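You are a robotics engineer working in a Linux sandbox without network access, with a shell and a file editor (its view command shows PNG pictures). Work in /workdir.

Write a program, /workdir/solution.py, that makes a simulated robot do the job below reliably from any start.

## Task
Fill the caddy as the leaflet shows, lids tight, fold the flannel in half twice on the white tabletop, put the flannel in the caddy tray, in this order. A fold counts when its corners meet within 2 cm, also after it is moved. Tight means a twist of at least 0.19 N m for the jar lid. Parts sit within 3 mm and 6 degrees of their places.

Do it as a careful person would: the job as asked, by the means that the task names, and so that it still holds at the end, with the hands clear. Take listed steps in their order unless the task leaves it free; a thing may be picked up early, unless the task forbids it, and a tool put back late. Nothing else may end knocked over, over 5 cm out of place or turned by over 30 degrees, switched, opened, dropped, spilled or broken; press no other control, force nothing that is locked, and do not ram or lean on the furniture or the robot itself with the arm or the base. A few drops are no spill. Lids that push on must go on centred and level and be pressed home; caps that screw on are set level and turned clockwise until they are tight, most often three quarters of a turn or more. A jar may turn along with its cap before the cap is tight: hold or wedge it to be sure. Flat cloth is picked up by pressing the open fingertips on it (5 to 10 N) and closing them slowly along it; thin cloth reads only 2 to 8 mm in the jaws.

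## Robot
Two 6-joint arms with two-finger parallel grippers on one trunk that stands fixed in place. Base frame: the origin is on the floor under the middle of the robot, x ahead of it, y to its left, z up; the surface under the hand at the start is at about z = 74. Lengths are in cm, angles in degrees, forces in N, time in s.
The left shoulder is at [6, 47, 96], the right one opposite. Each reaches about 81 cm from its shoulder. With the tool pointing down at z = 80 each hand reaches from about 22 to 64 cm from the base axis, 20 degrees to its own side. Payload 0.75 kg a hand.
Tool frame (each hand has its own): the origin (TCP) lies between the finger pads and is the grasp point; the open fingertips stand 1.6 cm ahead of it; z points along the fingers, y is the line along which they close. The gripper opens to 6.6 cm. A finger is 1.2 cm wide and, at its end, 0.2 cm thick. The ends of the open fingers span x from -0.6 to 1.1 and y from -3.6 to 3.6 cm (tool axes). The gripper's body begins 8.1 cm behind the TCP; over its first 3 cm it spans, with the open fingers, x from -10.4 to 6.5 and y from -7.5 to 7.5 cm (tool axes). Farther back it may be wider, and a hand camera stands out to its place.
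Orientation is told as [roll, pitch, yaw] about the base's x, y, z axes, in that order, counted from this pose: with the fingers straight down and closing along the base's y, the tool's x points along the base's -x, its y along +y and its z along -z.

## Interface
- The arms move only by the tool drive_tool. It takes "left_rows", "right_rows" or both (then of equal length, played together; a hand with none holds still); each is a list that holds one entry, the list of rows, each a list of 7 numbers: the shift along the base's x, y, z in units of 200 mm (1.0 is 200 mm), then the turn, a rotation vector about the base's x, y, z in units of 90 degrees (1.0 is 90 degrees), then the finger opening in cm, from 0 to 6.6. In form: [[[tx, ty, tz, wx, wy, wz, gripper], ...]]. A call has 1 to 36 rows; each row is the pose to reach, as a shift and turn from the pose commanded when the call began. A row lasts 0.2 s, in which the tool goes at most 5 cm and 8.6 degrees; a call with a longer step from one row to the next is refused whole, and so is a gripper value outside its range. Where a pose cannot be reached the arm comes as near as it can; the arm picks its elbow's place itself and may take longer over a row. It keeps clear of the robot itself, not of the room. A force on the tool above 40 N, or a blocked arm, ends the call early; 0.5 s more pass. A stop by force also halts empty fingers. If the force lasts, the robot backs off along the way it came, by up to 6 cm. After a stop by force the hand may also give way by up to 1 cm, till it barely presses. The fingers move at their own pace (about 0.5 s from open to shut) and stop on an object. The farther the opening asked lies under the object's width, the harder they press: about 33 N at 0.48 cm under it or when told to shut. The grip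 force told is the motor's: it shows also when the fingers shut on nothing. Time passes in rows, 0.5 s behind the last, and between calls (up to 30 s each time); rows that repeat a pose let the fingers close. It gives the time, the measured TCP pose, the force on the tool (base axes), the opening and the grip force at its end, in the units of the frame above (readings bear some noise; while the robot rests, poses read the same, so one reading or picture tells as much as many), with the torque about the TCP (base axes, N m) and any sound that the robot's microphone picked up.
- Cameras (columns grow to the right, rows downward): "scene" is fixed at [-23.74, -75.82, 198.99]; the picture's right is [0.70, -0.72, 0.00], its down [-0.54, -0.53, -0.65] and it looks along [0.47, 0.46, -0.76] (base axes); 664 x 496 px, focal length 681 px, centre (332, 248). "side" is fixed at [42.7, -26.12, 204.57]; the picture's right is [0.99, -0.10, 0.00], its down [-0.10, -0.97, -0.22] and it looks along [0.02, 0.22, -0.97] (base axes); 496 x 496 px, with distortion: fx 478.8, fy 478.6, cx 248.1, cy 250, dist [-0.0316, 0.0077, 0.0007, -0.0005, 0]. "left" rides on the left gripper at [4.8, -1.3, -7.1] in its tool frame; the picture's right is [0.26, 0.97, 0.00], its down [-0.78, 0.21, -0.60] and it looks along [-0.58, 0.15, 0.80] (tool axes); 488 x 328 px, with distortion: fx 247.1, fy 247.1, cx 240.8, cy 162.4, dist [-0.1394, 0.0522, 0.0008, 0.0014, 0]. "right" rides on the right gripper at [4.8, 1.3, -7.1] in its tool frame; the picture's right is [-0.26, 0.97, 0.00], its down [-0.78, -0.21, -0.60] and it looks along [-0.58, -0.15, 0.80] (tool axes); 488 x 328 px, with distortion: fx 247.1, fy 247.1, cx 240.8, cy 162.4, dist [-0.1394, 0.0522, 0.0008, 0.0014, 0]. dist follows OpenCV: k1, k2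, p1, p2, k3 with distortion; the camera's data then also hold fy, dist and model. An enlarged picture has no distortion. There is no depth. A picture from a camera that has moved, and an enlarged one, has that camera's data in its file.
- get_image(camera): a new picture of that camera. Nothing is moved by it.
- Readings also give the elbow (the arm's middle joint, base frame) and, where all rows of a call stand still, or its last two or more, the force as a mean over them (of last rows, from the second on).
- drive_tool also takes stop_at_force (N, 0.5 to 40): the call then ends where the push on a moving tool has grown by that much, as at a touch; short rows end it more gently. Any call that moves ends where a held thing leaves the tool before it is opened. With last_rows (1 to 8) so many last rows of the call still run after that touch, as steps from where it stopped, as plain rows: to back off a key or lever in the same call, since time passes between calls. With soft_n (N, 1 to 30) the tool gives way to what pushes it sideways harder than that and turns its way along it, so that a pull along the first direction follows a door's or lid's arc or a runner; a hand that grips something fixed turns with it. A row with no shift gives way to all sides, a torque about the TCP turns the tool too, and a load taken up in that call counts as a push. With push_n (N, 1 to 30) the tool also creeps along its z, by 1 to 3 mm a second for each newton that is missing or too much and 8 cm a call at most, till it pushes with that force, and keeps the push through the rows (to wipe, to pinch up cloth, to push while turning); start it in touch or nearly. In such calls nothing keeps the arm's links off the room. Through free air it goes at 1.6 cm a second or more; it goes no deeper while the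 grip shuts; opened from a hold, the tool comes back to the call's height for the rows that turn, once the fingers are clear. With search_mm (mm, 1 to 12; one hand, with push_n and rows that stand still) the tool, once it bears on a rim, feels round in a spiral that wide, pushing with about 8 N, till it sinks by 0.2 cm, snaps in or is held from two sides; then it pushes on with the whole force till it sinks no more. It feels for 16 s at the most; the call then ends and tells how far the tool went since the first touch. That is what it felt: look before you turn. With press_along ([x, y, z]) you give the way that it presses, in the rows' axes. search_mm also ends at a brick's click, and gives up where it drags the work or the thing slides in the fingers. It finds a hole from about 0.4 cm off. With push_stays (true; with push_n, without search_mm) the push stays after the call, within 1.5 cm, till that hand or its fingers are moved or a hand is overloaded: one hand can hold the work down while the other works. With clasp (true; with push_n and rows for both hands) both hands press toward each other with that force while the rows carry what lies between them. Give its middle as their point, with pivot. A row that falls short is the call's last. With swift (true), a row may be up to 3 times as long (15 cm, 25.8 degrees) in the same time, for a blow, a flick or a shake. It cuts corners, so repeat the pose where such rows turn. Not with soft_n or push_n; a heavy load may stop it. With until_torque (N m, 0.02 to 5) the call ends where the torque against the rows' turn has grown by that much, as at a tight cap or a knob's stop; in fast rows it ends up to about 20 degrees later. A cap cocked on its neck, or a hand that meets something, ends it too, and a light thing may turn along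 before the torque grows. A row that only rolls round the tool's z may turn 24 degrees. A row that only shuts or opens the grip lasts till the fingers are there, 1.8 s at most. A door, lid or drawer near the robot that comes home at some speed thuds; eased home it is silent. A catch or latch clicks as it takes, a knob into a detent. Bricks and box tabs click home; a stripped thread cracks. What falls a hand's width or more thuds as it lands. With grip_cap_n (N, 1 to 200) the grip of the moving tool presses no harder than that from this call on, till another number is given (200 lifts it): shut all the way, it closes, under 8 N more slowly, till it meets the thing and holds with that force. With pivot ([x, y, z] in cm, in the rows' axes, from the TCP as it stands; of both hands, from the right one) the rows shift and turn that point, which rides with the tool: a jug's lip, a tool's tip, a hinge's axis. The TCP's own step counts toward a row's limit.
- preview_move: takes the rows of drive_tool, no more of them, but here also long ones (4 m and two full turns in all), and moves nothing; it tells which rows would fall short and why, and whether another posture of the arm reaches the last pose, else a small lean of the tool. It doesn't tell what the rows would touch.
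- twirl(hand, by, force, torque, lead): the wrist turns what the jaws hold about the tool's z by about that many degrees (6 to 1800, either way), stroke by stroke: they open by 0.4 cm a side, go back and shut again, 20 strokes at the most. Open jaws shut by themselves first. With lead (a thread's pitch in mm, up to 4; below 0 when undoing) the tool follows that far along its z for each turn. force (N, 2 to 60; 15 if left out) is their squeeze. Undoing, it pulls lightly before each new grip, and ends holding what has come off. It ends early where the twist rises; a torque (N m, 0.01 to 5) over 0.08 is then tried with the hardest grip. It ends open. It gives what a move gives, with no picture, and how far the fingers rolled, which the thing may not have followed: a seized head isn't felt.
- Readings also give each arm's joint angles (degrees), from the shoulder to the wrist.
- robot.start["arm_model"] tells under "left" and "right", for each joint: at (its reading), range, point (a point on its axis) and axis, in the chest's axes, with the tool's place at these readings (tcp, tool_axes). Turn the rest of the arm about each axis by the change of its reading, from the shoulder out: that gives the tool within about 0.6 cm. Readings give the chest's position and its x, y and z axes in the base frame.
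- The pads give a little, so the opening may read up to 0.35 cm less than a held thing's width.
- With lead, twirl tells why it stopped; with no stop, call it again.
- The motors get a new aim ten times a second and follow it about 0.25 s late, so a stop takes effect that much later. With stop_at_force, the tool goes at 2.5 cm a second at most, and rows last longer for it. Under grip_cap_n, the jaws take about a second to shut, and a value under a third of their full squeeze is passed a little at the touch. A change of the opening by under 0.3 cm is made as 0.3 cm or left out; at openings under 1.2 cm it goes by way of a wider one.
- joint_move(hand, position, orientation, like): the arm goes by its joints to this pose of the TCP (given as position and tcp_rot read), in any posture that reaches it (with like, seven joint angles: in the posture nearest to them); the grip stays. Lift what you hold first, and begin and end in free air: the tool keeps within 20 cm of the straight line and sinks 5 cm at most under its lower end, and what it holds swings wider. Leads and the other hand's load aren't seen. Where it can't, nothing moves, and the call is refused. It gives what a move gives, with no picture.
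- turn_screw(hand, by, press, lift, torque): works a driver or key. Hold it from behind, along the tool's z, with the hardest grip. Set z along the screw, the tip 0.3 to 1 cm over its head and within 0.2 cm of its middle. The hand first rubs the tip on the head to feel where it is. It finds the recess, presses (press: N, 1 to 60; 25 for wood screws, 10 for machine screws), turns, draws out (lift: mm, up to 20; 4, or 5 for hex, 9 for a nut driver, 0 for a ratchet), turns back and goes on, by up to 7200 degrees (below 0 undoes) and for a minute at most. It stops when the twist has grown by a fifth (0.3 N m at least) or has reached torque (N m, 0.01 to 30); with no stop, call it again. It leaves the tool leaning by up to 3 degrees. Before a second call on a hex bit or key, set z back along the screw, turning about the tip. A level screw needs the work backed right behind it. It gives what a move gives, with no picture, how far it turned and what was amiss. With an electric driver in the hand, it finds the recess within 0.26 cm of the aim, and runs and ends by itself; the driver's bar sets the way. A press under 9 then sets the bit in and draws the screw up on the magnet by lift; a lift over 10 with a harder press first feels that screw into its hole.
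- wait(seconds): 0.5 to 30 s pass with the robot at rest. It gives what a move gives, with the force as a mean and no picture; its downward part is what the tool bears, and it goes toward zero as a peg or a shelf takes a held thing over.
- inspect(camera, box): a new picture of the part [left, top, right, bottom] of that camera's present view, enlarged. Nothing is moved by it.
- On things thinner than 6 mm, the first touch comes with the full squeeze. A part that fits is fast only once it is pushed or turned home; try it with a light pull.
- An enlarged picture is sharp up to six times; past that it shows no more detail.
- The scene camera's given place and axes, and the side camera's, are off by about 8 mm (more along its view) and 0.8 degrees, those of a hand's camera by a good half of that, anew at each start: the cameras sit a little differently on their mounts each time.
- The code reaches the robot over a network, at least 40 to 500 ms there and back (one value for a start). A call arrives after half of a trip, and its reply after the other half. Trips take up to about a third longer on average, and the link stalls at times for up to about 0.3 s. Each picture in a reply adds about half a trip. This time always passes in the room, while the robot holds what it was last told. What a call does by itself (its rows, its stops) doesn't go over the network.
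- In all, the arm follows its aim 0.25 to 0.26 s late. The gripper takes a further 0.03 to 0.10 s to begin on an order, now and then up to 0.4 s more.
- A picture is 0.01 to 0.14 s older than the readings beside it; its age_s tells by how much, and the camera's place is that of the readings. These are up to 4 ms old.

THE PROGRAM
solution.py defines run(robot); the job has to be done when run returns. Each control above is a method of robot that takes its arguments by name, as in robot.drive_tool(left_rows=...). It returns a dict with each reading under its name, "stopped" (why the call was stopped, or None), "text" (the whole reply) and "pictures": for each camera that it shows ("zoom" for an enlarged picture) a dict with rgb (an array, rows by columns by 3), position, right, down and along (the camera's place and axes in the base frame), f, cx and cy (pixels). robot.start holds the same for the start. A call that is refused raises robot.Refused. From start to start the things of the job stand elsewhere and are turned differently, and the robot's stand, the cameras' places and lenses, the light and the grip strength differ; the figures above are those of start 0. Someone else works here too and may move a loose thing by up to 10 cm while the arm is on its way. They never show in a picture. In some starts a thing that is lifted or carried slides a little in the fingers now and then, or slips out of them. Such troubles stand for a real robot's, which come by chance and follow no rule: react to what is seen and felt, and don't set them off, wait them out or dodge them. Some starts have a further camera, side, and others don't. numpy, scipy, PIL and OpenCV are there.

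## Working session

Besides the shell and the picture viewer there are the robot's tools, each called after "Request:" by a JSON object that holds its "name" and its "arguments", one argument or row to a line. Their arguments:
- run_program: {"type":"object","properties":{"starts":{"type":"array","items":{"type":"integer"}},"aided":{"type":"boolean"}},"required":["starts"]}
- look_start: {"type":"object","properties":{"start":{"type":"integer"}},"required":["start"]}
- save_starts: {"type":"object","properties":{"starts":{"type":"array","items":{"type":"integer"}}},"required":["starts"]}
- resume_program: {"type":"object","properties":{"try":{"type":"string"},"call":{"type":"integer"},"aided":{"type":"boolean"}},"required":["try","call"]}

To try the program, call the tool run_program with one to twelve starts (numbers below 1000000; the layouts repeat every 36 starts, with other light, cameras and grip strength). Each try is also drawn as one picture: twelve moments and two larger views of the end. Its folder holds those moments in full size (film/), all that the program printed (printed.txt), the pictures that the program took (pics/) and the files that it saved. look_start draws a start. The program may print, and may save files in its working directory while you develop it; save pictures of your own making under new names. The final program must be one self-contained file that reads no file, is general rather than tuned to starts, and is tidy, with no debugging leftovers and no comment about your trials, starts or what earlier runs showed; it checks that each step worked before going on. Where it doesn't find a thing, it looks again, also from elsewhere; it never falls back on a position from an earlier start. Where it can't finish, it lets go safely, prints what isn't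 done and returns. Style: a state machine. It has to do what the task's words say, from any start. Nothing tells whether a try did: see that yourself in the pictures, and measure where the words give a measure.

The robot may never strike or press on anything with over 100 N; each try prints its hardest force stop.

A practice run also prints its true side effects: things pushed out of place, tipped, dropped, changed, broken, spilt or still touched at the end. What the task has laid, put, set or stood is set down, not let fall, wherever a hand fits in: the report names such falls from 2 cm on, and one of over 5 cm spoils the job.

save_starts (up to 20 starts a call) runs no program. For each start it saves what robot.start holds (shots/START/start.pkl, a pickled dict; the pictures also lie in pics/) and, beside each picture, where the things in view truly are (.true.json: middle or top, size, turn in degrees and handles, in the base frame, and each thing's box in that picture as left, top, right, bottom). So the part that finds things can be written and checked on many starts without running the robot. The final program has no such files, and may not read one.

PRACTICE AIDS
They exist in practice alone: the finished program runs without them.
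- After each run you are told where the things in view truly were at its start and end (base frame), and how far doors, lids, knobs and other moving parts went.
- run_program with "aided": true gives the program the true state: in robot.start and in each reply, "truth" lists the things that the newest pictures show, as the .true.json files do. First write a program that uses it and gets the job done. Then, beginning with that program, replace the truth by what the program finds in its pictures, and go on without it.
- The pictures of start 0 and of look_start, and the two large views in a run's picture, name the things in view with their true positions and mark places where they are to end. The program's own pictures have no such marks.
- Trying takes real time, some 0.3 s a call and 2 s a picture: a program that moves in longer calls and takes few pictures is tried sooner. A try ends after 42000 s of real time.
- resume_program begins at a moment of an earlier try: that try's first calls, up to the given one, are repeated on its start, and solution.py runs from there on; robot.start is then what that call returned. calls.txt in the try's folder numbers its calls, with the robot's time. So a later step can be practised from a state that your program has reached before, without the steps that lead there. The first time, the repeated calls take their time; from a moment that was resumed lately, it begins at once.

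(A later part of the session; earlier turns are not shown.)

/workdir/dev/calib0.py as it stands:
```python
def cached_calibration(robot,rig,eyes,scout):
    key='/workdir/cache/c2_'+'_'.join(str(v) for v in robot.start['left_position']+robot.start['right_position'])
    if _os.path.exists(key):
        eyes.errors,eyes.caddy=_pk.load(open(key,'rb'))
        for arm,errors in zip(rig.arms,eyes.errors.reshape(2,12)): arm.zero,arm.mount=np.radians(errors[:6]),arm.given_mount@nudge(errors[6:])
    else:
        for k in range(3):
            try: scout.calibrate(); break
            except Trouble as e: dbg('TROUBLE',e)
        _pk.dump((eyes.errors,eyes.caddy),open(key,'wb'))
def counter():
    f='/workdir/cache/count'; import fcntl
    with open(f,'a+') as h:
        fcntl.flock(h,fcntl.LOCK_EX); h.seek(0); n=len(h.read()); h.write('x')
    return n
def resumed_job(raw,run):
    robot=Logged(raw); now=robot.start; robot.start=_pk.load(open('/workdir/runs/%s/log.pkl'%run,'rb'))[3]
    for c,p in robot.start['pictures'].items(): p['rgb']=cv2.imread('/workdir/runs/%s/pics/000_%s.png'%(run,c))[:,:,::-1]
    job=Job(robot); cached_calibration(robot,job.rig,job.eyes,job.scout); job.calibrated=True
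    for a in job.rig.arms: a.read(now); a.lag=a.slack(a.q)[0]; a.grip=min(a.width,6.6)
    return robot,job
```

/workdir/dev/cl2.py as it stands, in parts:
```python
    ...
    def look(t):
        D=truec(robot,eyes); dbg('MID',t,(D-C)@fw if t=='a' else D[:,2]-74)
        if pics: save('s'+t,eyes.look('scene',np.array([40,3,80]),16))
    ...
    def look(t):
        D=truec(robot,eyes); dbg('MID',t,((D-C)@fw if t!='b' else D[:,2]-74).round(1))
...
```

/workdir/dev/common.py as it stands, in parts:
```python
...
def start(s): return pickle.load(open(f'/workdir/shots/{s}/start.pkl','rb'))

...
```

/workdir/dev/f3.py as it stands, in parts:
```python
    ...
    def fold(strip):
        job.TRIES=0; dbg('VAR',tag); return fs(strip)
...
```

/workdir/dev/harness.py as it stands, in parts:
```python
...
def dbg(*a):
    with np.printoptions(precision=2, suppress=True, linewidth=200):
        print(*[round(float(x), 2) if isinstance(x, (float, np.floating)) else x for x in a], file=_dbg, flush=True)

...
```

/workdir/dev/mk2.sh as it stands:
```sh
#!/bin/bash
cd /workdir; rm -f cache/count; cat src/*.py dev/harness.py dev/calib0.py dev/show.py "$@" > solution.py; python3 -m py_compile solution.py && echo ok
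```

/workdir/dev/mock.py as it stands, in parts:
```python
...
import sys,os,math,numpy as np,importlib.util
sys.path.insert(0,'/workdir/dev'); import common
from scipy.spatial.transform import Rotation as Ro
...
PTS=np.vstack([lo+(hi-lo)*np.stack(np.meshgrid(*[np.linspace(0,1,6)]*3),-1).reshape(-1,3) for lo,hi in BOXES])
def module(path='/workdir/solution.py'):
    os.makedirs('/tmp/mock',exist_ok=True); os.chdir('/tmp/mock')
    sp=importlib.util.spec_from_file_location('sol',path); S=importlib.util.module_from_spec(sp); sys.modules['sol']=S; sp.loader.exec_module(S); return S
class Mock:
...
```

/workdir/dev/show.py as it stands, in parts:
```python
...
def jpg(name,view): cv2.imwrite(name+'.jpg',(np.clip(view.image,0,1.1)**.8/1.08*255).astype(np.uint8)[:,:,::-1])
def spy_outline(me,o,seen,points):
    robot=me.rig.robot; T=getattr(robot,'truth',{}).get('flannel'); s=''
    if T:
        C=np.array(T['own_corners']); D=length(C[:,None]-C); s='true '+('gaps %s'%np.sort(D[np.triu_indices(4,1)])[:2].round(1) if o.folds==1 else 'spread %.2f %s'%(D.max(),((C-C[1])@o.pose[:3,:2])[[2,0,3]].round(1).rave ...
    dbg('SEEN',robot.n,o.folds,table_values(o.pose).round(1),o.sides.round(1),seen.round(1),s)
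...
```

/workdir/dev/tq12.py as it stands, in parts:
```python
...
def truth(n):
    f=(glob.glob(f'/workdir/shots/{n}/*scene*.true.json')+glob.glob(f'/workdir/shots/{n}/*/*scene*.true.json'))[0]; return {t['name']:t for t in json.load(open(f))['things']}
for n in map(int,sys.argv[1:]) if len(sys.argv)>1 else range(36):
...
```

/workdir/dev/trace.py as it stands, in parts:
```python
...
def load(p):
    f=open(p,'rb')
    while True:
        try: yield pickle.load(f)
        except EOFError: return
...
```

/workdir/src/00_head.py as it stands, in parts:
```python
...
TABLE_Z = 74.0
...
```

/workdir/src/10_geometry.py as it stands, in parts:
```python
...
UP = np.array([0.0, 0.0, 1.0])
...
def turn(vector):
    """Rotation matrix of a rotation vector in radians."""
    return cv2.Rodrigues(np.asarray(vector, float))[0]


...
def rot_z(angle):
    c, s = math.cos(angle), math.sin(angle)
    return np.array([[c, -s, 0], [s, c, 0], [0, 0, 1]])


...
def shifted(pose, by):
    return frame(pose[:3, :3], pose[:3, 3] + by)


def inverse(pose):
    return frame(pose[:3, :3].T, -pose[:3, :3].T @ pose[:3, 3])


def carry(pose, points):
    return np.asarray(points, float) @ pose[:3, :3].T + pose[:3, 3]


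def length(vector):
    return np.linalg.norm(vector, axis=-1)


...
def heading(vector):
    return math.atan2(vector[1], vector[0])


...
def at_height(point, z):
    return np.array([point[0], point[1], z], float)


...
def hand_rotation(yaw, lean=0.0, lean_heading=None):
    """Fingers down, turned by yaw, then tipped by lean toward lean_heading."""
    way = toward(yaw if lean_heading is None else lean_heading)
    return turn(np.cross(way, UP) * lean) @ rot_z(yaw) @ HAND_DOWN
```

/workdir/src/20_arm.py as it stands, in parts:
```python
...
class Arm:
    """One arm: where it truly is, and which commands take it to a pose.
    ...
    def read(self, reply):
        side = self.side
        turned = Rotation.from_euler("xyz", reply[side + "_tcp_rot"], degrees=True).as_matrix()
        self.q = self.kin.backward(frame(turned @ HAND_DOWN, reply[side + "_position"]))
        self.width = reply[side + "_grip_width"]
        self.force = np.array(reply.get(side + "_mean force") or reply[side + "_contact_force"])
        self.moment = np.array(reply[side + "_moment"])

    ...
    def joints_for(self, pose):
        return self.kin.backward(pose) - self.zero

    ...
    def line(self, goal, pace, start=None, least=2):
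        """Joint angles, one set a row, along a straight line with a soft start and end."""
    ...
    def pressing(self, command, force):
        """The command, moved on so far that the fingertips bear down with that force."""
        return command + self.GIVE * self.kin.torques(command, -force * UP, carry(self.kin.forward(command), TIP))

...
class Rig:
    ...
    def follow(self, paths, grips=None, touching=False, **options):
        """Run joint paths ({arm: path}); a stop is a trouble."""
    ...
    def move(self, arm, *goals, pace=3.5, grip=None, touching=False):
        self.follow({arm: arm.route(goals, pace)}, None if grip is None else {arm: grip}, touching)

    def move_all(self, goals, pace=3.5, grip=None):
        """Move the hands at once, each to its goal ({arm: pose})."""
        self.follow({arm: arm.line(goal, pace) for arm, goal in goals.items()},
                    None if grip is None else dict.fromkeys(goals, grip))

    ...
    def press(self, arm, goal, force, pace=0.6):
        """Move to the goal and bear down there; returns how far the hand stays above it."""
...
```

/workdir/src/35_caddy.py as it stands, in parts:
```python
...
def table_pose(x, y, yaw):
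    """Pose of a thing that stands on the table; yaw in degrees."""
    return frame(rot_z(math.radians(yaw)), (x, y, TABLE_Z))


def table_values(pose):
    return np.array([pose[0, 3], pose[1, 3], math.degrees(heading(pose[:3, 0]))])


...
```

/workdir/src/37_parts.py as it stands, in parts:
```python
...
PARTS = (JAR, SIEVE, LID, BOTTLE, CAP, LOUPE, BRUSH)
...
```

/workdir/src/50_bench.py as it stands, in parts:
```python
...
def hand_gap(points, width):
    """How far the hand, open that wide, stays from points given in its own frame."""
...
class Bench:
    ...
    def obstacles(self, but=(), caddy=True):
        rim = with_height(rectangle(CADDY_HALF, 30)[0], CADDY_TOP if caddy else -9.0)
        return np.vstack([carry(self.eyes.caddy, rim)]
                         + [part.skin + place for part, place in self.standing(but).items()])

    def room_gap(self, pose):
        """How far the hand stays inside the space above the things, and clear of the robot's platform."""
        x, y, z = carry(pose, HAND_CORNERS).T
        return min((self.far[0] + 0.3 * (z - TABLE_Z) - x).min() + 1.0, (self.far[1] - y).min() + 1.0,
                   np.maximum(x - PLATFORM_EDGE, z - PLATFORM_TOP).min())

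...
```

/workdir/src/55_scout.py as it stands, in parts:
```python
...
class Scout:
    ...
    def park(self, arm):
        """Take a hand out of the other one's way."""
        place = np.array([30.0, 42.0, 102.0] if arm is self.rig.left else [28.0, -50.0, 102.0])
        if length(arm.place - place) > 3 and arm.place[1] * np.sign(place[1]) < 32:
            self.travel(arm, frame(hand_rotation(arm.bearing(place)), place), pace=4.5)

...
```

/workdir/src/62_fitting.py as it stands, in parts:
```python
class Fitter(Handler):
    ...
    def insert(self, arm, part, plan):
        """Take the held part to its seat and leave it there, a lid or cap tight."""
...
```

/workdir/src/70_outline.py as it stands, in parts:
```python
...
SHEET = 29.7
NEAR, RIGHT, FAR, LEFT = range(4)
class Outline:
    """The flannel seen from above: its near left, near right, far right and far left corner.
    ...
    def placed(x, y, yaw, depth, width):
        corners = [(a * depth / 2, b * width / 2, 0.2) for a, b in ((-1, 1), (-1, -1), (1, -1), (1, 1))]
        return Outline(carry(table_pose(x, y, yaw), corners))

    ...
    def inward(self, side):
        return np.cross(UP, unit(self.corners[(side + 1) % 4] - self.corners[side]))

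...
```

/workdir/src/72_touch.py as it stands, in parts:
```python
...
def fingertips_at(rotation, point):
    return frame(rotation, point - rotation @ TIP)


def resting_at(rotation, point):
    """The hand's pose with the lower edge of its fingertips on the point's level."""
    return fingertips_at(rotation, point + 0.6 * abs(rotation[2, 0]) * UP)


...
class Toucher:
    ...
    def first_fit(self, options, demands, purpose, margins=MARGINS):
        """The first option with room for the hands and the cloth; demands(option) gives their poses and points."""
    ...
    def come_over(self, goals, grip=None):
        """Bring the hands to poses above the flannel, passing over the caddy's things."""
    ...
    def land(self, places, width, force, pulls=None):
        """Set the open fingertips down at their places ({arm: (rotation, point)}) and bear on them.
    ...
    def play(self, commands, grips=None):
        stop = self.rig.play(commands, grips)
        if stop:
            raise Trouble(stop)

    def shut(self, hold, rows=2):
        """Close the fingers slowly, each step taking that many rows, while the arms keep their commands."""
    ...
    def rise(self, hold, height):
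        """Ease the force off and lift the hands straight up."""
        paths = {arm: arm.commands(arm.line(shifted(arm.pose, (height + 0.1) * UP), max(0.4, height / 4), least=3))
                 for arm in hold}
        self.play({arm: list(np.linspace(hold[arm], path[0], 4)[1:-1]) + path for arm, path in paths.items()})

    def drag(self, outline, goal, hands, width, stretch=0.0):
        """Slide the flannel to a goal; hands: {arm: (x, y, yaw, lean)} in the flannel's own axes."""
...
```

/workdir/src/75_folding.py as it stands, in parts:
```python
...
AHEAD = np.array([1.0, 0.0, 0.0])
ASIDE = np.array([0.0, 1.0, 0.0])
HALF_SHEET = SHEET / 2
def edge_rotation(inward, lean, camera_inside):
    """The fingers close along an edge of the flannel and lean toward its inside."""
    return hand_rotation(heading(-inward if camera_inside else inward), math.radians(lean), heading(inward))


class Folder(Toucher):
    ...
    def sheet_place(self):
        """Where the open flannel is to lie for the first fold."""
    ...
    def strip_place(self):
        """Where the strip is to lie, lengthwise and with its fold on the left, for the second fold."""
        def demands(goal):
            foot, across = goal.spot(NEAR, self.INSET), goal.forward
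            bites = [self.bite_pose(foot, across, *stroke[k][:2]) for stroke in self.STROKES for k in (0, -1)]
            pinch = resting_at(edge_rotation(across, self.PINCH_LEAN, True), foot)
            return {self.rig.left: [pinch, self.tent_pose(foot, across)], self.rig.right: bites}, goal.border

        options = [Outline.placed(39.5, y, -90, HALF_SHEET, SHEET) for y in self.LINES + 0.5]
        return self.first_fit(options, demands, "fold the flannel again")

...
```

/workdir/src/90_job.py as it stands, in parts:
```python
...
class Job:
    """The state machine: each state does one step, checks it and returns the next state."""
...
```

```bash
cd /workdir && sed -n '/^class Bench/,/def room_gap/p' src/50_bench.py | tail -32; grep -n "self.far" src/*.py | head; sed -n '/def travel/,/def caddy_view/p' src/55_scout.py | head -70; cat dev/cs.sh dev/row.sh; sed -n '/def look(/,/return/p' src/40_eyes.py
```

```text
    """The parts' places, and a map of where the tabletop is bare or covered by the flannel."""

    STEP = 0.4

    def __init__(self, eyes):
        self.eyes = eyes
        self.loose = {}
        self.seated = []
        self.grid = table_grid(self.STEP)
        self.bare = np.zeros(self.grid.shape[:2], bool)
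        self.cloth = np.zeros(self.grid.shape[:2], bool)
        self.sharpness = np.zeros(self.grid.shape[:2])
        self.far = np.array([58.0, 62.0])

    def seat(self, part):
        return carry(self.eyes.caddy, SEATS[part])

    def standing(self, but=()):
        """Each known part with the place of its foot."""
        places = {**self.loose, **{part: self.seat(part) for part in self.seated}}
        return {part: place for part, place in places.items() if part not in but}

    def hide_parts(self, view, but=()):
        for part, place in self.standing(but).items():
            view.hide(part.outline + place)

    def obstacles(self, but=(), caddy=True):
        rim = with_height(rectangle(CADDY_HALF, 30)[0], CADDY_TOP if caddy else -9.0)
        return np.vstack([carry(self.eyes.caddy, rim)]
                         + [part.skin + place for part, place in self.standing(but).items()])

    def room_gap(self, pose):
src/50_bench.py:38:        self.far = np.array([58.0, 62.0])
src/50_bench.py:60:        return min((self.far[0] + 0.3 * (z - TABLE_Z) - x).min() + 1.0, (self.far[1] - y).min() + 1.0,
src/50_bench.py:90:        self.far = np.maximum(self.far, place[:2] + [part.radius + 2.0, 8.0])
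    def travel(self, arm, goal, level=TRAVEL_Z, grip=None, pace=4.0):
        """Go to a pose, passing over the things with the TCP no lower than that level."""
        ends = [shifted(pose, max(level - pose[2, 3], 0) * UP) for pose in (arm.pose, goal)]
        goals = ends[:1] * bool(arm.place[2] < level - 0.5) + ends[1:] + [goal] * bool(goal[2, 3] < level)
        self.rig.move(arm, *goals, pace=pace, grip=grip)

    def park(self, arm):
        """Take a hand out of the other one's way."""
        place = np.array([30.0, 42.0, 102.0] if arm is self.rig.left else [28.0, -50.0, 102.0])
        if length(arm.place - place) > 3 and arm.place[1] * np.sign(place[1]) < 32:
            self.travel(arm, frame(hand_rotation(arm.bearing(place)), place), pace=4.5)

    def hover(self, arm, x, y, height):
        """Bring the camera as near above a point of the table as the arm gets; False if it cannot."""
        yaw = math.radians(-15 if arm is self.rig.left else 15)
        target = np.array([x, y, TABLE_Z])
        for lean in np.radians([0, 10, 20, 30, 40]):
            pose = aim_camera(arm, hand_rotation(yaw, lean, arm.bearing(target)), target, height + 8.0, 0.36)
            if arm.reaches(pose, 36) and self.bench.room_gap(pose) > 0:
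                if abs(y) < 25 or y * arm.kin.shoulder[1] < 0:
                    self.park(self.rig.other(arm))
                self.travel(arm, pose, pace=4.5)
                return True
        return False

    def overlook(self, arm, x, y, height=28.0):
        return self.eyes.look(arm.side) if self.hover(arm, x, y, height) else None

    def update(self, view, best):
        """Enter the parts that the picture shows better than best ({part: merit}) tells."""
        for part in PARTS:
            fit = None if part in self.bench.seated else self.bench.detect(view, part)
            if fit and merit(fit) > best.get(part, 0):
                best[part] = merit(fit)
                self.bench.put(part, fit.pose[:3, 3])

    def survey(self, wanted=PARTS):
        """Look over the table until the wanted parts are found, and chart it anew."""
        left, right = self.rig.arms
        self.bench.sharpness[:] = 0
        best = {}
        lookouts = [(right, 27, -5), (right, 42, -5), (left, 27, 18), (left, 30, 42), (left, 41, 36), (left, 53, 33),
                    (left, 50, 50), (left, 36, 54), (left, 24, 34), (left, 48, 18), (left, 60, 42), (right, 28, -25),
                    (right, 54, -15)]
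        for count, (arm, x, y) in enumerate(lookouts):
            if count >= 6 and all(part in best for part in wanted):
                break
            view = self.overlook(arm, x, y)
            if view:
                self.bench.chart(view)
                self.update(view, best)
                dbg('survey', arm.side, x, y, {p.name: round(m, 1) for p, m in best.items()})  #dbg
        missing = [part.name for part in wanted if part not in best]
        if missing:
            raise Trouble("not found: " + ", ".join(missing))

    def locate(self, arm, part):
        """Look from above where the part was last seen; failing that, everywhere."""
        best = {}
        view = self.overlook(arm, *self.bench.loose[part][:2], 20.0) if part in self.bench.loose else None
        if view:
            self.update(view, best)
        if part not in best:
            self.survey([part])

    def caddy_view(self, view, doubt):
#!/bin/bash
# cloth summary of a run
cd /workdir; for d in runs/$1_*; do echo "== ${d#runs/}"; grep -E "${2:-SEEN|PINCH|BITE|SCOOP|TROUBLE|CRASH|Error}" $d/debug.txt | sed 's/  */ /g; s/\[ /[/g' | cut -c1-${3:-150}; tail -1 $d/printed.txt; done
#!/bin/bash
# usage: row.sh RUN height cols names...
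cd /workdir; r=$1; h=$2; c=$3; shift 3; python3 - <<P
import glob,cv2,numpy as np,os
ims=[]
for d in sorted(glob.glob('runs/${r}_*')):
    for n in "$*".split():
        im=cv2.imread(f"{d}/{n}.jpg") if os.path.exists(f"{d}/{n}.jpg") else None; H=$h; W=H*4//3
        im=np.zeros((H,W,3),np.uint8) if im is None else cv2.resize(im,(W,H),interpolation=cv2.INTER_AREA)
        cv2.putText(im,d.split("start")[1]+' '+n,(3,14),0,.5,(0,200,255),1); ims.append(im)
while len(ims)%$c: ims.append(ims[0]*0)
cv2.imwrite('view/m.png',np.vstack([np.hstack(ims[i:i+$c]) for i in range(0,len(ims),$c)]))
P
    def look(self, camera, at=None, radius=0.0):
        """A new picture; given a point and a radius, enlarged to show that ball."""
        box = None if at is None else self.box(camera, at, radius)
        if box:
            picture = self.rig.robot.inspect(camera=camera, box=box)["pictures"]["zoom"]
        else:
            picture = self.rig.robot.get_image(camera=camera)["pictures"][camera]
        arm = self.arms.get(camera)
        if arm:
            arm.q = arm.kin.backward(given_pose(picture) @ inverse(arm.given_mount))
        view = View(picture, self.camera_pose(camera), self.white[camera])
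        if arm:
            for finger in finger_points(arm.width):
                view.hide(carry(arm.pose, finger))
        return view
```

```bash
cd /workdir && cat > dev/f4.py <<'E'
def zoom(me,name,cam='scene',at=None,r=14):
    L,R=me.rig.arms
    if hasattr(me.rig.robot,'n'): jpg(name,me.eyes.look(cam,at,r) if cam=='scene' else me.eyes.look(cam))
def corners_now(me,label,origin=None):
    robot=me.rig.robot; L,R=me.rig.arms
    if 'flannel' not in getattr(robot,'truth',{}): return
    C=np.array(robot.truth['flannel']['own_corners'])
    if label=='begin':
        i=np.argsort(C[:,0]); me._o=[*sorted(i[:2],key=lambda k:-C[k,2]),*sorted(i[2:],key=lambda k:-C[k,2])]; me._T=C
    f=lambda v:' '.join('%.1f'%x for x in v); D=C[me._o]-(me._T[me._o[1]] if origin is None else origin)
    dbg('P',label,'w %.2f %.2f'%(L.width,R.width),' | '.join(f(d) for d in D),'SPREAD %.2f'%length(C[:,None]-C).max() if label=='end' else '')
def spatula_pose(way, point, width, camera, lean=58):
    """The hand lies low with its lower fingertip at the point; camera: 1 on the right, -1 on the left."""
    rotation = hand_rotation(heading(way) + camera * math.pi / 2, math.radians(lean), heading(way))
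    return fingertips_at(rotation, point + (width / 2 + 0.15) * rotation[:, 1] * np.sign(rotation[2, 1]))
class Pager(Stower):
    STYLE='scoop'; AL,DL=2.2,2.6; AR,DR=3.0,11.2; SLANT=35; RAMP=7.0; FAR_END=51.0
    def frame_of(self,strip):
        corner,along,across=at_height(strip.corners[1],TABLE_Z),strip.inward(RIGHT),strip.inward(NEAR)
        return (lambda a,c,h=0.0: corner+a*along+c*across+h*UP),along,across
    def entry_pose(self,strip,a,c,h=0.0,width=6.6):
        at,along,across=self.frame_of(strip)
        return spatula_pose(rot_z(math.radians(self.SLANT))@along,at(a,c,h),width,-1)
    def page_poses(self,x,y,h,roll=0.0,leans=(60,35),pitch=0.0):
        """Both hands holding the end; x, h: where its edge is, y: the line of the first fold."""
        L,R=self.rig.arms; hang=turn([0,-math.radians(pitch),0]); down=hang@-UP
        return {L:fingertips_at(turn([0,-math.radians(pitch-roll),0])@edge_rotation(-ASIDE,leans[0],True),np.array([x,y-self.DL,TABLE_Z+h])+self.AL*down) if False else
                fingertips_at(edge_rotation(-ASIDE,leans[0],True)@rot_z(math.radians(pitch-roll)),np.array([x,y-self.DL,TABLE_Z+h])+self.AL*down),
                R:fingertips_at(hang@edge_rotation(ASIDE,leans[1],True),np.array([x,y-self.DR+.2,TABLE_Z+h])+self.AR*down)}
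    def strip_place(self):
        def demands(goal):
            y=goal.corners[1,1]; L,R=self.rig.arms; turn_=[self.page_poses(29,y,13,0,pitch=25),self.page_poses(self.FAR_END-3,y,3.4,0,(48,35))]
            return {L:[p[L] for p in turn_],R:[p[R] for p in turn_]+[self.entry_pose(goal,-2,9.5,1.0),self.entry_pose(goal,self.AR,self.DR)]},goal.border
        return self.first_fit([Outline.placed(47.5,y,-90,HALF_SHEET,SHEET) for y in self.LINES-1],demands,'fold the flannel again')
    def turn_strip(self,strip,goal):
        self.drag(strip,goal,{self.rig.left:(0,8,0,18),self.rig.right:(0,-9,90,18)},1.5,0.35)
    def slip_under(self,arm,pose,knots,counts):
        """pose(a, c, height, width); the lower finger lands at the first knot and slides along the table."""
        rig=self.rig
        rig.follow({arm:arm.line(pose(*knots[0],.6),1.0,least=3)})
        rig.press(arm,pose(*knots[0],-.1),4.0,.3); level=arm.lowest-TABLE_Z
        steps=np.vstack([np.linspace(a,b,n+1)[1:] for a,b,n in zip(knots,knots[1:],counts)])
        commands=arm.commands([arm.joints_for(pose(*s,level)) for s in steps])
        self.play({arm:[arm.pressing(c,2.0) for c in commands]}); return level
    def clamp(self,arm,pose,width):
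        widths=np.linspace(width,0,9)[1:]; commands=arm.commands([arm.joints_for(pose(.15+.3*(1-w/width),w)) for w in widths])
        if self.rig.play({arm:commands+commands[-1:]*2},{arm:widths}): self.shut({arm:commands[-1]})
    def fold_strip(self,strip):
        rig,(L,R)=self.rig,self.rig.arms; at,along,across=self.frame_of(strip)
        self.come_over({L:resting_at(hand_rotation(heading(along),math.radians(20),heading(across)),at(4,2,15)),R:resting_at(hand_rotation(heading(along)+.5,math.radians(15),heading(along)+1.2),at(-1,17,16))},5.0)
        zoom(self,'a0',at=at(5,7)); corners_now(self,'begin'); zoom(self,'a1','left')
        if self.STYLE=='scoop':
            pose=lambda c,h=0.0,w=5.0: spatula_pose(across,at(self.AL,c,h),w,1)
            rig.move(L,pose(-1.5,8),pose(-1.5,1.2)); level=self.slip_under(L,pose,[(-1.5,),(self.DL,)],[10]); zoom(self,'b0','left')
            self.clamp(L,lambda h,w:pose(self.DL,level+h,w),5.0)
        else:
            self.DL=1.5; W=2.6; rotation=hand_rotation(heading(along),math.radians(3),heading(across))
            hold,touched=self.land({L:(rotation,at(self.AL,1.75-W/2,.1))},W,4.0); zoom(self,'b0','left')
            widths=np.repeat(np.arange(W-.33,0.1,-.33),2); base=L.joints_for(L.pose); P=L.pose
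            rows=[hold[L]+L.joints_for(shifted(P,(W-w)/2*across))-base for w in widths]
            if rig.play({L:rows+rows[-1:]*3},{L:[*widths,0]}): self.shut({L:rows[-1]})
            self.rise({L:rows[-1]},.6)
        zoom(self,'b1','left'); zoom(self,'b2',at=at(5,7)); corners_now(self,'grip')
        rig.move(L,spatula_pose(across,at(self.AL+1.0,self.DL+.9,self.RAMP-.5*self.DL),0,1),pace=1.0)
        zoom(self,'c0',at=at(5,7)); corners_now(self,'ramp')
        pose=lambda a,c,h=0.0,w=6.6: self.entry_pose(strip,a,c,h,w)
        rig.move(R,pose(-3,10.5,8),pose(-2,9.6,1.2),grip=6.6); zoom(self,'c1','right')
        level=self.slip_under(R,pose,[(-2,9.6),(2.2,6.6),(self.AR,8),(self.AR,self.DR)],[8,4,8]); zoom(self,'d0','right'); zoom(self,'d1',at=at(5,7)); corners_now(self,'slid')
        self.clamp(R,lambda h,w:pose(self.AR,self.DR,level+h,w),6.6); zoom(self,'d2','right'); zoom(self,'d3',at=at(5,7)); corners_now(self,'clamp',R.tip)
        y=at(0,0)[1]
        rig.move_all(self.page_poses(at(0,0)[0]-1,y,8,0,pitch=35),1.0)
        rig.move_all(self.page_poses(29,y,13,0,pitch=25),1.0); zoom(self,'e0',at=at(8,7,4),r=20); corners_now(self,'back',R.tip); zoom(self,'e1','right'); zoom(self,'e2','left')
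        T=getattr(rig.robot,'truth',{}).get('flannel'); end=np.array(T['own_corners'])[self._o[2:]].mean(0) if T else np.array([51,y-14.85,74]); dbg('P E2',end); y=end[1]+14.85; x=end[0]
        knots=np.array([(x-21,13,0,60,15),(x-17,13,0,60,0),(x-9,9.5,20,55,0),(x-4.2,5,30,48,0),(x-3,3.4,30,48,0)]); path=np.vstack([np.linspace(a,b,n+1)[1:] for a,b,n in zip(knots,knots[1:],(4,8,6,3))])
        poses=[self.page_poses(p[0],y,p[1],p[2],(p[3],35),p[4]) for p in (knots[0],*path)]
        for k,p in enumerate(poses): p[L]=shifted(p[L],(self.AR-self.AL)*(AHEAD-UP)*np.clip((k-12)/8,0,1))
        rig.follow({a:a.line(poses[0][a],1.2)+[a.joints_for(p[a]) for p in poses[1:]] for a in (L,R)}); zoom(self,'f0',at=np.array([x-7,y-7,76]),r=16); corners_now(self,'laid',R.tip)
        W=[1,2,3,4,5,6,6,6,6,6]; S=[.5*w+e for w,e in zip(W,[0,0,0,0,0,0,.7,1.4,2.1,2.8])]
        rig.play({a:a.commands([a.joints_for(shifted(poses[-1][a],(.25 if a is R else .25+.25*w)*UP+(s if a is R else s-.2*w)*AHEAD+(0 if a is R else .25*k)*ASIDE)) for k,(w,s) in enumerate(zip(W,S))]) for a in (L,R)},dict.fromkeys((L,R),W))
        rig.move_all({a:shifted(a.pose,7*UP+s*3*ASIDE-AHEAD) for a,s in ((L,1),(R,-1))},1.5); zoom(self,'f1',at=np.array([x-7,y-7,76]),r=16); corners_now(self,'end')
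        return Outline.placed(x-7.4,y-7.4,0,HALF_SHEET,HALF_SHEET)
RESUME={415:('083_start0',(36.5,1.8,-1.2)),450:('083_start1',(36.2,3.9,.2)),480:('083_start3',(36.5,6,2)),432:('083_start9',(36.5,2.1,.7))}
def resumed_strip(raw):
    t=raw.start['t']
    for n,(run,place) in RESUME.items():
        f=open('/workdir/runs/%s/log.pkl'%run,'rb')
        while True:
            k,_,_,d=_pk.load(f)
            if k==n: break
        if length(np.array(d['right_position'])-raw.start['right_position'])+length(np.array(d['left_position'])-raw.start['left_position'])<.3 and abs(d['t']-t)<30: break
    robot,job=resumed_job(raw,run); job.to_do=[]; job.bench.seated=list(PARTS); job.folder=Pager(job.rig,job.eyes,job.bench,job.scout)
    job.flannel=Outline.placed(*place,HALF_SHEET,SHEET); job.folds=1; dbg('P run',run); return robot,job
E
cat > dev/exp73.py <<'E'
def patch(F,k):
    F.STYLE=('scoop','flip')[k%2]; return F.STYLE
def main(raw):
    robot,job=resumed_strip(raw); F=job.folder; dbg('P VAR',patch(F,counter())); job.TRIES=1; job.give_up=lambda:None; job.stow=lambda:None
    fs=F.fold_strip
    def once(s):
        job.fold_twice=lambda:None; return fs(s)
    F.fold_strip=once; job.eyes.caddy=table_pose(*table_values(job.eyes.caddy))
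    c=[t for t in raw.start.get('truth') or [] if t['name']=='caddy']
    job.eyes.look('scene'); c=robot.truth['caddy']; job.eyes.caddy=table_pose(*c['centre'][:2],c['yaw'])
    job.run()
E
cat > dev/tq17.py <<'E'
import sys,json,glob; sys.path.insert(0,'/workdir/dev')
from mock import *
S=module(); out=[]; S.dbg=lambda *a: out.append(a) if a[0] in('DRAG',) else None
def truth(n):
    f=(glob.glob(f'/workdir/shots/{n}/*scene*.true.json')+glob.glob(f'/workdir/shots/{n}/*/*scene*.true.json'))[0]; return {t['name']:t for t in json.load(open(f))['things']}
for k,n in enumerate(map(int,sys.argv[1:]) if len(sys.argv)>1 else range(36)):
    m=Mock(S); J=S.Job(m); T=truth(n); c=T['caddy']; J.eyes.caddy=S.table_pose(*c['centre'][:2],c['yaw']); J.bench.seated=list(S.PARTS); F=S.Pager(J.rig,J.eyes,J.bench,J.scout); out.clear(); s='%2d %s'%(n,S.patch(F,k))
    F.check_layers=lambda *a:None; F.look_down=lambda arm,o,side:o; low=[9,9,9]; drv=m.drive_tool; ob=J.bench.obstacles()
    def d(**kw):
        r=drv(**kw); low[:]=np.minimum(low,[min(S.carry(P,PTS)[:,2].min() for P in m.P.values())-74,min(S.hand_gap(S.carry(S.inverse(P),ob),6) for P in m.P.values()),min(J.bench.room_gap(P) for P in m.P.values())]); return r
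    m.drive_tool=d
    try:
        a=F.sheet_place(); st=S.Outline.placed(a.middle[0]-6.3,a.middle[1],0,14.85,29.7); b=F.strip_place(); s+=' B %.1f'%b.middle[1]; F.turn_strip(st,b); F.fold_strip(b)
    except S.Trouble as e: s+=' !! '+str(e)
    print(s,[a[3] for a in out],'body/obst/room',np.round(low,1))
E
dev/mk2.sh dev/f4.py dev/exp73.py && python3 dev/tq17.py 0 1 3 9 5 14 24
```

```text
ok
 0 scoop !! there is no room to fold the flannel again [] body/obst/room [9 9 9]
 1 flip !! there is no room to fold the flannel again [] body/obst/room [9 9 9]
 3 scoop !! there is no room to fold the flannel again [] body/obst/room [9 9 9]
 9 flip !! there is no room to fold the flannel again [] body/obst/room [9 9 9]
 5 scoop !! there is no room to fold the flannel again [] body/obst/room [9 9 9]
14 flip !! there is no room to fold the flannel again [] body/obst/room [9 9 9]
24 scoop !! there is no room to fold the flannel again [] body/obst/room [9 9 9]
```

```bash
cd /workdir && cat > dev/tq18.py <<'E'
import sys; sys.path.insert(0,'/workdir/dev')
from mock import *
S=module(); m=Mock(S); J=S.Job(m); L,R=J.rig.arms; F=S.Pager(J.rig,J.eyes,J.bench,J.scout)
q=lambda a,P:'%s g%.1f'%(np.degrees(a.joints_for(P)).round().astype(int),J.bench.room_gap(P))
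for y in (2,8):
    g=S.Outline.placed(47.5,y,-90,14.85,29.7); yc=g.corners[1,1]; print(g.corners[1])
    for n,p in (('back',F.page_poses(29,yc,13,0,pitch=25)),('top',F.page_poses(34,yc,13)),('end',F.page_poses(48,yc,3.4,0,(48,35))),('end30',F.page_poses(48,yc,3.4,30,(48,35)))): print(n,q(L,p[L]),q(R,p[R]))
    print('entry',q(R,F.entry_pose(g,-2,9.5,1)),q(R,F.entry_pose(g,3,11.2)),q(L,S.spatula_pose(-S.ASIDE,g.corners[1]+2*S.AHEAD,5,1)))
E
python3 dev/tq18.py
```

```text
[32.65   9.425 74.2  ]
back [ -42   22  127 -110   43   -9] g5.5 [  63   21  115  -55    3 -161] g3.3
top [ -37   26  120 -103   45  -39] g9.0 [ 50  28  99  43  33 107] g9.0
end [-30  50  84 -71  43 -66] g5.1 [ 38  55  67  42  43 100] g5.5
end30 [-30  50  84 -71  43 -96] g5.1 [ 38  55  67  42  43 100] g5.5
entry [  73   40  109 -120   37 -121] g2.9 [  66   42  109 -131   35 -116] g7.9 [ -36   39  118 -110   47   64] g10.3
[32.65  15.425 74.2  ]
back [ -33   18  135 -105   49   -5] g5.5 [ 67  28 102 -32  10 179] g3.3
top [-29  22 127 -98  50 -35] g9.0 [ 54  35  85  36  35 119] g9.0
end [-23  47  92 -72  46 -58] g5.1 [ 43  64  48  35  48 114] g5.5
end30 [-23  47  92 -72  46 -88] g5.1 [ 43  64  48  35  48 114] g5.5
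entry [  76   46   94 -106   35 -136] g2.9 [  69   48   94 -115   31 -132] g7.9 [ -27   37  125 -105   51   69] g10.3
```

```bash
cd /workdir && python3 - <<'E'
s=open('dev/f4.py').read()
s=s.replace("SLANT=35","SLANT=25")
s=s.replace("self.page_poses(29,y,13,0,pitch=25),self.page_poses(self.FAR_END-3,y,3.4,0,(48,35))","self.page_poses(29,y,13,0,(60,8),15),self.page_poses(self.FAR_END-3,y,3.4,0,(48,30))")
s=s.replace("self.page_poses(at(0,0)[0]-1,y,8,0,pitch=35)","self.page_poses(at(0,0)[0]-1,y,8,0,(60,8),38)").replace("self.page_poses(29,y,13,0,pitch=25),1.0","self.page_poses(29,y,13,0,(60,8),15),1.0")
s=s.replace("[(x-21,13,0,60,15),(x-17,13,0,60,0),(x-9,9.5,20,55,0),(x-4.2,5,30,48,0),(x-3,3.4,30,48,0)]","[(x-21,13,0,60,10,10),(x-17,13,0,60,0,18),(x-9,9.5,20,55,0,26),(x-4.2,5,30,48,0,30),(x-3,3.4,30,48,0,30)]").replace("(p[3],35),p[4])","(p[3],p[5]),p[4])")
s=s.replace("self.entry_pose(goal,-2,9.5,1.0)","self.entry_pose(goal,-2,8.6,1.0)").replace("pose(-3,10.5,8),pose(-2,9.6,1.2)","pose(-2,9,8),pose(-2,8.6,1.2)").replace("[(-2,9.6),(2.2,6.6),(self.AR,8)","[(-2,8.6),(2.2,6.6),(self.AR,8)").replace("AR,DR=3.0,11.2","AR,DR=3.0,11.6")
s=s.replace("resting_at(hand_rotation(heading(along)+.5,math.radians(15),heading(along)+1.2),at(-1,17,16))","resting_at(hand_rotation(heading(along)-1.3,math.radians(22),heading(along)),at(-1,14,16))")
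open('dev/f4.py','w').write(s)
E
dev/mk2.sh dev/f4.py dev/exp73.py && python3 dev/tq17.py 0 1 3 9 5 14 24; sed -i 's/F.page_poses(29,yc,13,0,pitch=25)/F.page_poses(29,yc,13,0,(60,8),15)/; s/(48,35)/(48,30)/g; s/F.page_poses(34,yc,13)/F.page_poses(32,yc,8,0,(60,8),38)/' dev/tq18.py; python3 dev/tq18.py
```

```text
ok
 0 scoop !! there is no room to fold the flannel again [] body/obst/room [9 9 9]
 1 flip !! there is no room to fold the flannel again [] body/obst/room [9 9 9]
 3 scoop !! there is no room to fold the flannel again [] body/obst/room [9 9 9]
 9 flip !! there is no room to fold the flannel again [] body/obst/room [9 9 9]
 5 scoop !! there is no room to fold the flannel again [] body/obst/room [9 9 9]
14 flip !! there is no room to fold the flannel again [] body/obst/room [9 9 9]
24 scoop !! there is no room to fold the flannel again [] body/obst/room [9 9 9]
[32.65   9.425 74.2  ]
back [ -42   22  128 -111   43  -18] g5.6 [ 67  29  91 -14  48 164] g6.9
top [ -38   33  120 -110   47    9] g8.1 [  71   36   97  -57   39 -159] g4.3
end [-30  50  84 -71  43 -66] g5.1 [ 39  56  64  33  45 109] g5.7
end30 [-30  50  84 -71  43 -96] g5.1 [ 39  56  64  33  45 109] g5.7
entry [  76   42  104 -103   43 -130] g2.5 [  69   43  104 -111   39 -126] g7.5 [ -36   39  118 -110   47   64] g10.3
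[32.65  15.425 74.2  ]
back [ -33   18  136 -106   49  -14] g5.6 [ 69  39  73 -13  56 164] g6.9
top [ -30   30  128 -106   51   14] g8.1 [  73   45   79  -49   46 -168] g4.3
end [-23  47  92 -72  46 -58] g5.1 [ 44  66  43  27  52 121] g5.7
end30 [-23  47  92 -72  46 -88] g5.1 [ 44  66  43  27  52 121] g5.7
entry [  78   49   88  -91   43 -144] g2.5 [  72   50   89  -98   38 -141] g7.5 [ -27   37  125 -105   51   69] g10.3
```

```bash
cd /workdir && python3 - <<'E'
s=open('dev/f4.py').read()
s=s.replace("@along,at(a,c,h),width,-1)","@along,at(a,c,h),width,1)").replace("hang@edge_rotation(ASIDE,leans[1],True)","hang@edge_rotation(ASIDE,leans[1],False)")
s=s.replace("hand_rotation(heading(along)-1.3,math.radians(22),heading(along))","hand_rotation(heading(along)+1.7,math.radians(22),heading(along))")
s=s.replace("class Pager(Stower):","_reaches=Arm.reaches\nArm.reaches=lambda me,pose,elbow=32.0,twist=80.0:_reaches(me,pose,elbow,125.0 if twist==100 else twist)\nclass Pager(Stower):")
open('dev/f4.py','w').write(s)
E
dev/mk2.sh dev/f4.py dev/exp73.py && python3 dev/tq17.py 0 1 3 9 5 14 24
```

```text
ok
HANDS 0.3 (array([35.2,  9.2, 88.2]), array([35.8, -7.5, 87.7]))
HANDS 0.2 (array([35.2,  9.3, 85.2]), array([35.7, -7.7, 84.6]))
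HANDS 0.7 (array([35.1,  9.4, 77.8]), array([35.6, -7.7, 77.6]))
HANDS 0.7 (array([35.3,  9.2, 77.1]), array([35.9, -7.3, 77.1]))
HANDS 0.7 (array([35.3,  9.2, 77.5]), array([35.8, -7.4, 77.3]))
HANDS 0.7 (array([35.3,  9.2, 76.9]), array([35.8, -7.4, 76.9]))
HANDS 0.5 (array([35.3,  9.2, 75.8]), array([35.9, -7.4, 75.6]))
HANDS 0.7 (array([35.1,  9.3, 74.4]), array([35.7, -7.6, 74.2]))
HANDS 0.7 (array([36.3,  9.3, 75.6]), array([35.5, -7.4, 75.3]))
HANDS 0.3 (array([56.3,  1.7, 91. ]), array([37.,  2., 88.]))
HANDS 0.0 (array([50.1,  3.2, 92.2]), array([35.3, -0.1, 91.6]))
 0 scoop B 1.0 [[(45, 10, 1.0), (0, 0, 1.0)]] body/obst/room [-3.   1.7 -0.5]
HANDS 0.3 (array([35.3, 10.4, 88.5]), array([35.7, -6.6, 88. ]))
HANDS 0.3 (array([35.2, 10.3, 85.2]), array([35.7, -6.7, 84.6]))
HANDS 0.8 (array([35.1, 10.4, 77.8]), array([35.6, -6.7, 77.6]))
HANDS 0.8 (array([35.3, 10.2, 77.2]), array([35.9, -6.4, 77.3]))
HANDS 0.8 (array([35.3, 10.2, 77.4]), array([35.8, -6.4, 77.4]))
HANDS 0.6 (array([35.3, 10.2, 75.9]), array([35.9, -6.3, 75.9]))
HANDS 0.7 (array([35.1, 10.3, 74.4]), array([35.7, -6.6, 74.2]))
HANDS 0.7 (array([35.1, 10.3, 74.4]), array([35.7, -6.6, 74.2]))
HANDS 0.2 (array([56.3,  0.6, 91.1]), array([37.1,  1. , 87.9]))
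HANDS 0.0 (array([50.1,  2.1, 92.4]), array([35.3, -1.1, 91.5]))
 1 flip B 0.0 [[(45, 10, 1.0), (0, 0, 1.0)]] body/obst/room [-2.7  3.1 -0.5]
HANDS 0.4 (array([35.3, 12.4, 88.5]), array([35.7, -4.6, 88. ]))
HANDS 0.4 (array([35.2, 12.3, 85.1]), array([35.7, -4.6, 84.6]))
HANDS 0.8 (array([35.1, 12.4, 75.1]), array([35.7, -4.6, 75.1]))
HANDS 0.7 (array([35.1, 12.4, 74.3]), array([35.7, -4.6, 74.3]))
HANDS 0.7 (array([35.1, 12.4, 74.3]), array([35.7, -4.6, 74.3]))
HANDS 0.4 (array([56.3,  2.7, 91. ]), array([37.1,  3. , 88.1]))
HANDS 0.0 (array([50. ,  4.3, 92.1]), array([35.3,  0.9, 91.7]))
 3 scoop B 2.0 [[(45, 10, 1.0), (0, 0, 1.0)]] body/obst/room [-3.   0.9 -0.5]
HANDS 0.3 (array([35.2,  9.2, 88.2]), array([35.8, -7.5, 87.7]))
HANDS 0.2 (array([35.2,  9.3, 85.2]), array([35.7, -7.7, 84.6]))
HANDS 0.7 (array([35.1,  9.4, 77.8]), array([35.6, -7.7, 77.6]))
HANDS 0.7 (array([35.3,  9.2, 77.1]), array([35.9, -7.3, 77.1]))
HANDS 0.7 (array([35.3,  9.2, 77.5]), array([35.8, -7.4, 77.3]))
HANDS 0.7 (array([35.3,  9.2, 76.9]), array([35.8, -7.4, 76.9]))
HANDS 0.5 (array([35.3,  9.2, 75.8]), array([35.9, -7.4, 75.6]))
HANDS 0.7 (array([35.1,  9.3, 74.4]), array([35.7, -7.6, 74.2]))
HANDS 0.7 (array([36.3,  9.3, 75.6]), array([35.5, -7.5, 75.3]))
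HANDS 0.2 (array([56.3,  0.6, 91.1]), array([37.1,  1. , 87.9]))
HANDS 0.0 (array([50.1,  2.1, 92.4]), array([35.3, -1.1, 91.5]))
 9 flip B 0.0 [[(45, 10, 1.0), (0, 0, 1.0)]] body/obst/room [-2.7  0.8 -0.5]
HANDS 0.0 (array([49.2,  7.3, 91.9]), array([35.6,  3.9, 92.1]))
REACH right [52.7  0.  76.1] [ 38.  71.  32.  27.  60. -62.]
REACH right [53.4 -0.  76.1] [ 38.  74.  25.  26.  63. -60.]
REACH right [54.  -0.1 76.1] [ 38.  79.  15.  25.  68. -58.]
REACH right [54.5 -0.3 78.8] [ 37.  73.  24.  26.  65. -60.]
REACH right [54.3 -0.8 79.9] [ 37.  68.  30.  26.  63. -61.]
 5 scoop B 5.0 [[(45, 0, 1.0), (0, 0, 1.0)]] body/obst/room [-3.   1.2 -1. ]
REACH right [50.8  2.  76.2] [ 41.  70.  33.  26.  58. -59.]
REACH right [51.3  2.  76.2] [ 41.  72.  30.  26.  60. -59.]
REACH right [52.   2.  76.2] [ 40.  76.  22.  25.  64. -57.]
REACH right [52.5  1.8 76.2] [ 40.  79.  15.  24.  67. -56.]
REACH right [52.8  1.7 76.9] [ 40.  78.  16.  25.  67. -57.]
REACH right [53.2  1.4 77.6] [ 39.  78.  16.  25.  67. -57.]
REACH right [53.7  1.2 80.3] [ 39.  71.  24.  26.  64. -59.]
REACH right [53.5  0.7 81.4] [ 38.  67.  30.  26.  62. -60.]
14 flip B 7.0 [[(45, 0, 1.0), (45, 0, 1.0)]] body/obst/room [-2.5  1.4 -1. ]
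REACH right [50.3  3.  76.1] [ 42.  72.  30.  25.  59. -58.]
REACH right [50.8  3.  76.2] [ 42.  74.  26.  25.  61. -57.]
REACH right [51.3  3.  76.2] [ 42.  77.  19.  24.  65. -55.]
REACH right [51.7  2.7 76.2] [ 41.  79.  15.  24.  67. -55.]
REACH right [52.1  2.6 76.9] [ 41.  79.  15.  24.  67. -56.]
REACH right [52.5  2.3 77.6] [ 40.  78.  16.  25.  67. -56.]
REACH right [52.9  2.1 78.2] [ 40.  77.  16.  25.  67. -57.]
REACH right [53.3  1.9 80.9] [ 39.  71.  24.  25.  64. -58.]
REACH right [53.1  1.3 82. ] [ 39.  67.  30.  26.  62. -59.]
24 scoop B 8.0 [[(45, 0, 1.0), (45, 0, 1.0)]] body/obst/room [-2.9 -0.  -1. ]
```

```bash
cd /workdir && python3 - <<'E'
s=open('dev/f4.py').read()
a=s.index("    def page_poses"); b=s.index("    def turn_strip")
s=s[:a]+'''    def page_poses(self,x,y,l,r):
        """Both hands holding the end; y: the line of the first fold; for each hand: x, height, lean, pitch."""
        L,R=self.rig.arms
        return {L:fingertips_at(edge_rotation(-ASIDE,l[2],True)@rot_z(math.radians(l[3])),np.array([x+l[0],y-self.DL,TABLE_Z+l[1]])),
                R:fingertips_at(turn([0,-math.radians(r[3]),0])@edge_rotation(ASIDE,r[2],False),np.array([x+r[0],y-self.DR+.2,TABLE_Z+r[1]]))}
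    def over_knots(self):
        a,b=self.AL,self.AR
        return np.array([(-21,13-a,60,10, -21,13-b,10,10),(-17,13-a,60,0, -17,13-b,18,0),(-9.5,9.8-a,58,-40, -9,9.5-b,26,0),(-a-1.2,2.6,58,-80, -b-1.2,2,30,0),(-a,.7,58,-90, -b,.6,30,0)])
    def strip_place(self):
        def demands(goal):
            y=goal.corners[1,1]; L,R=self.rig.arms; K=self.over_knots(); turn_=[self.page_poses(self.FAR_END,y,k[:4],k[4:]) for k in K[[0,-1]]]
            return {L:[p[L] for p in turn_],R:[p[R] for p in turn_]+[self.entry_pose(goal,-2,8.6,1.0),self.entry_pose(goal,self.AR,self.DR)]},goal.border
        return self.first_fit([Outline.placed(46.8,y,-90,HALF_SHEET,SHEET) for y in self.LINES-1],demands,'fold the flannel again')
'''+s[b:]
s=s.replace("(0,8,0,18),self.rig.right:(0,-9,90,18)","(0,9,0,28),self.rig.right:(0,-10,90,18)")
s=s.replace("self.page_poses(at(0,0)[0]-1,y,8,0,(60,8),38)","self.page_poses(at(0,0)[0],y,(0.5,8-.7*self.AL,60,50),(1,8-.8*self.AR,8,38))").replace("self.page_poses(29,y,13,0,(60,8),15),1.0","self.page_poses(29,y,(1,13-self.AL,60,35),(1,13-self.AR,8,15)),1.0")
a=s.index("        knots=np.array([(x-21"); b=s.index("        rig.follow({a:a.line(poses[0]")
s=s[:a]+'''        knots=self.over_knots(); path=np.vstack([np.linspace(a,b,n+1)[1:] for a,b,n in zip(knots,knots[1:],(4,8,8,3))])
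        poses=[self.page_poses(x,y,p[:4],p[4:]) for p in (knots[0],*path)]
'''+s[b:]
a=s.index("        W=[1,2,3,4,5,6"); b=s.index("zoom(self,'f1'")
s=s[:a]+'''        W=[1,2,3,4,5,6,6,6,6,6]; S=[.5*w+e for w,e in zip(W,[0,0,0,0,0,0,.7,1.4,2.1,2.8])]; WL=[1,1.5,2,2,2,2,2,2,2,2]; n=poses[-1][L][:3,1]*np.sign(poses[-1][L][2,1]); f=poses[-1][L][:3,2]
        rig.play({R:R.commands([R.joints_for(shifted(poses[-1][R],.2*UP+s*AHEAD)) for s in S]),L:L.commands([L.joints_for(shifted(poses[-1][L],w/2*n+max(k-2,0)*.7*ASIDE)) for k,w in enumerate(WL)])},{R:W,L:WL})
        rig.move_all({a:shifted(a.pose,7*UP+s*2*ASIDE-AHEAD) for a,s in ((L,1),(R,-1))},1.5); '''+s[b:]
open('dev/f4.py','w').write(s)
s=open('dev/tq17.py').read().replace("F.turn_strip(st,b); F.fold_strip(b)","F.turn_strip(st,b); J.scout.park(J.rig.left); F.fold_strip(b)"); open('dev/tq17.py','w').write(s)
E
dev/mk2.sh dev/f4.py dev/exp73.py && python3 dev/tq17.py 0 1 3 9 | tail -20
```

```text
ok
 0 scoop B 1.0 [[(45, 0, 1.0), (0, 0, 1.0)]] body/obst/room [-2.6  1.8 -0.4]
 1 flip B 0.0 [[(45, 0, 1.0), (0, 0, 1.0)]] body/obst/room [-2.6  2.2 -0.4]
 3 scoop B 2.0 [[(45, 0, 1.0), (0, 0, 1.0)]] body/obst/room [-2.6  0.8 -0.4]
 9 flip B 0.0 [[(45, 0, 1.0), (0, 0, 1.0)]] body/obst/room [-2.6  0.8 -0.4]
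```

```bash
cd /workdir && python3 - <<'E'
s=open('dev/f4.py').read()
s=s.replace("(-a-1.2,2.6,58,-80, -b-1.2,2,30,0),(-a,.7,58,-90,","(-a-1.2,2.6,54,-80, -b-1.2,2,30,0),(-a+.4,.7,50,-90,")
s=s.replace("pose(.15+.3*(1-w/width),w))","pose(.15+.3*(1-w/width),w,49+9*w/width))")
s=s.replace("pose=lambda c,h=0.0,w=5.0: spatula_pose(across,at(self.AL,c,h),w,1)","pose=lambda c,h=0.0,w=5.0,l=58: spatula_pose(across,at(self.AL,c,h),w,1,l)").replace("lambda h,w:pose(self.DL,level+h,w)","lambda h,w,l:pose(self.DL,level+h,w,l)")
s=s.replace("def entry_pose(self,strip,a,c,h=0.0,width=6.6):","def entry_pose(self,strip,a,c,h=0.0,width=6.6,lean=58):").replace("at(a,c,h),width,1)","at(a,c,h),width,1,lean)")
s=s.replace("pose=lambda a,c,h=0.0,w=6.6: self.entry_pose(strip,a,c,h,w)","pose=lambda a,c,h=0.0,w=6.6,l=58: self.entry_pose(strip,a,c,h,w,l)").replace("lambda h,w:pose(self.AR,self.DR,level+h,w)","lambda h,w,l:pose(self.AR,self.DR,level+h,w,l)")
s=s.replace("        rig.move(L,spatula_pose(across,at(self.AL+1.0,self.DL+.9,self.RAMP-.5*self.DL),0,1),pace=1.0)","        rig.move(L,spatula_pose(across,at(self.AL+1.0,self.DL+.9,self.RAMP-.5*self.DL),0,1,52),pace=1.0)")
open('dev/f4.py','w').write(s)
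E
dev/mk2.sh dev/f4.py dev/exp73.py && python3 dev/tq17.py 0 1 3 9 | tail -20; rm -f cache/count
```

```text
ok
 0 scoop B 1.0 [[(45, 0, 1.0), (0, 0, 1.0)]] body/obst/room [-0.5  1.8 -0.4]
 1 flip B 0.0 [[(45, 0, 1.0), (0, 0, 1.0)]] body/obst/room [-0.5  2.2 -0.4]
 3 scoop B 2.0 [[(45, 0, 1.0), (0, 0, 1.0)]] body/obst/room [-0.5  0.8 -0.4]
 9 flip B 0.0 [[(45, 0, 1.0), (0, 0, 1.0)]] body/obst/room [-0.5  0.8 -0.4]
```

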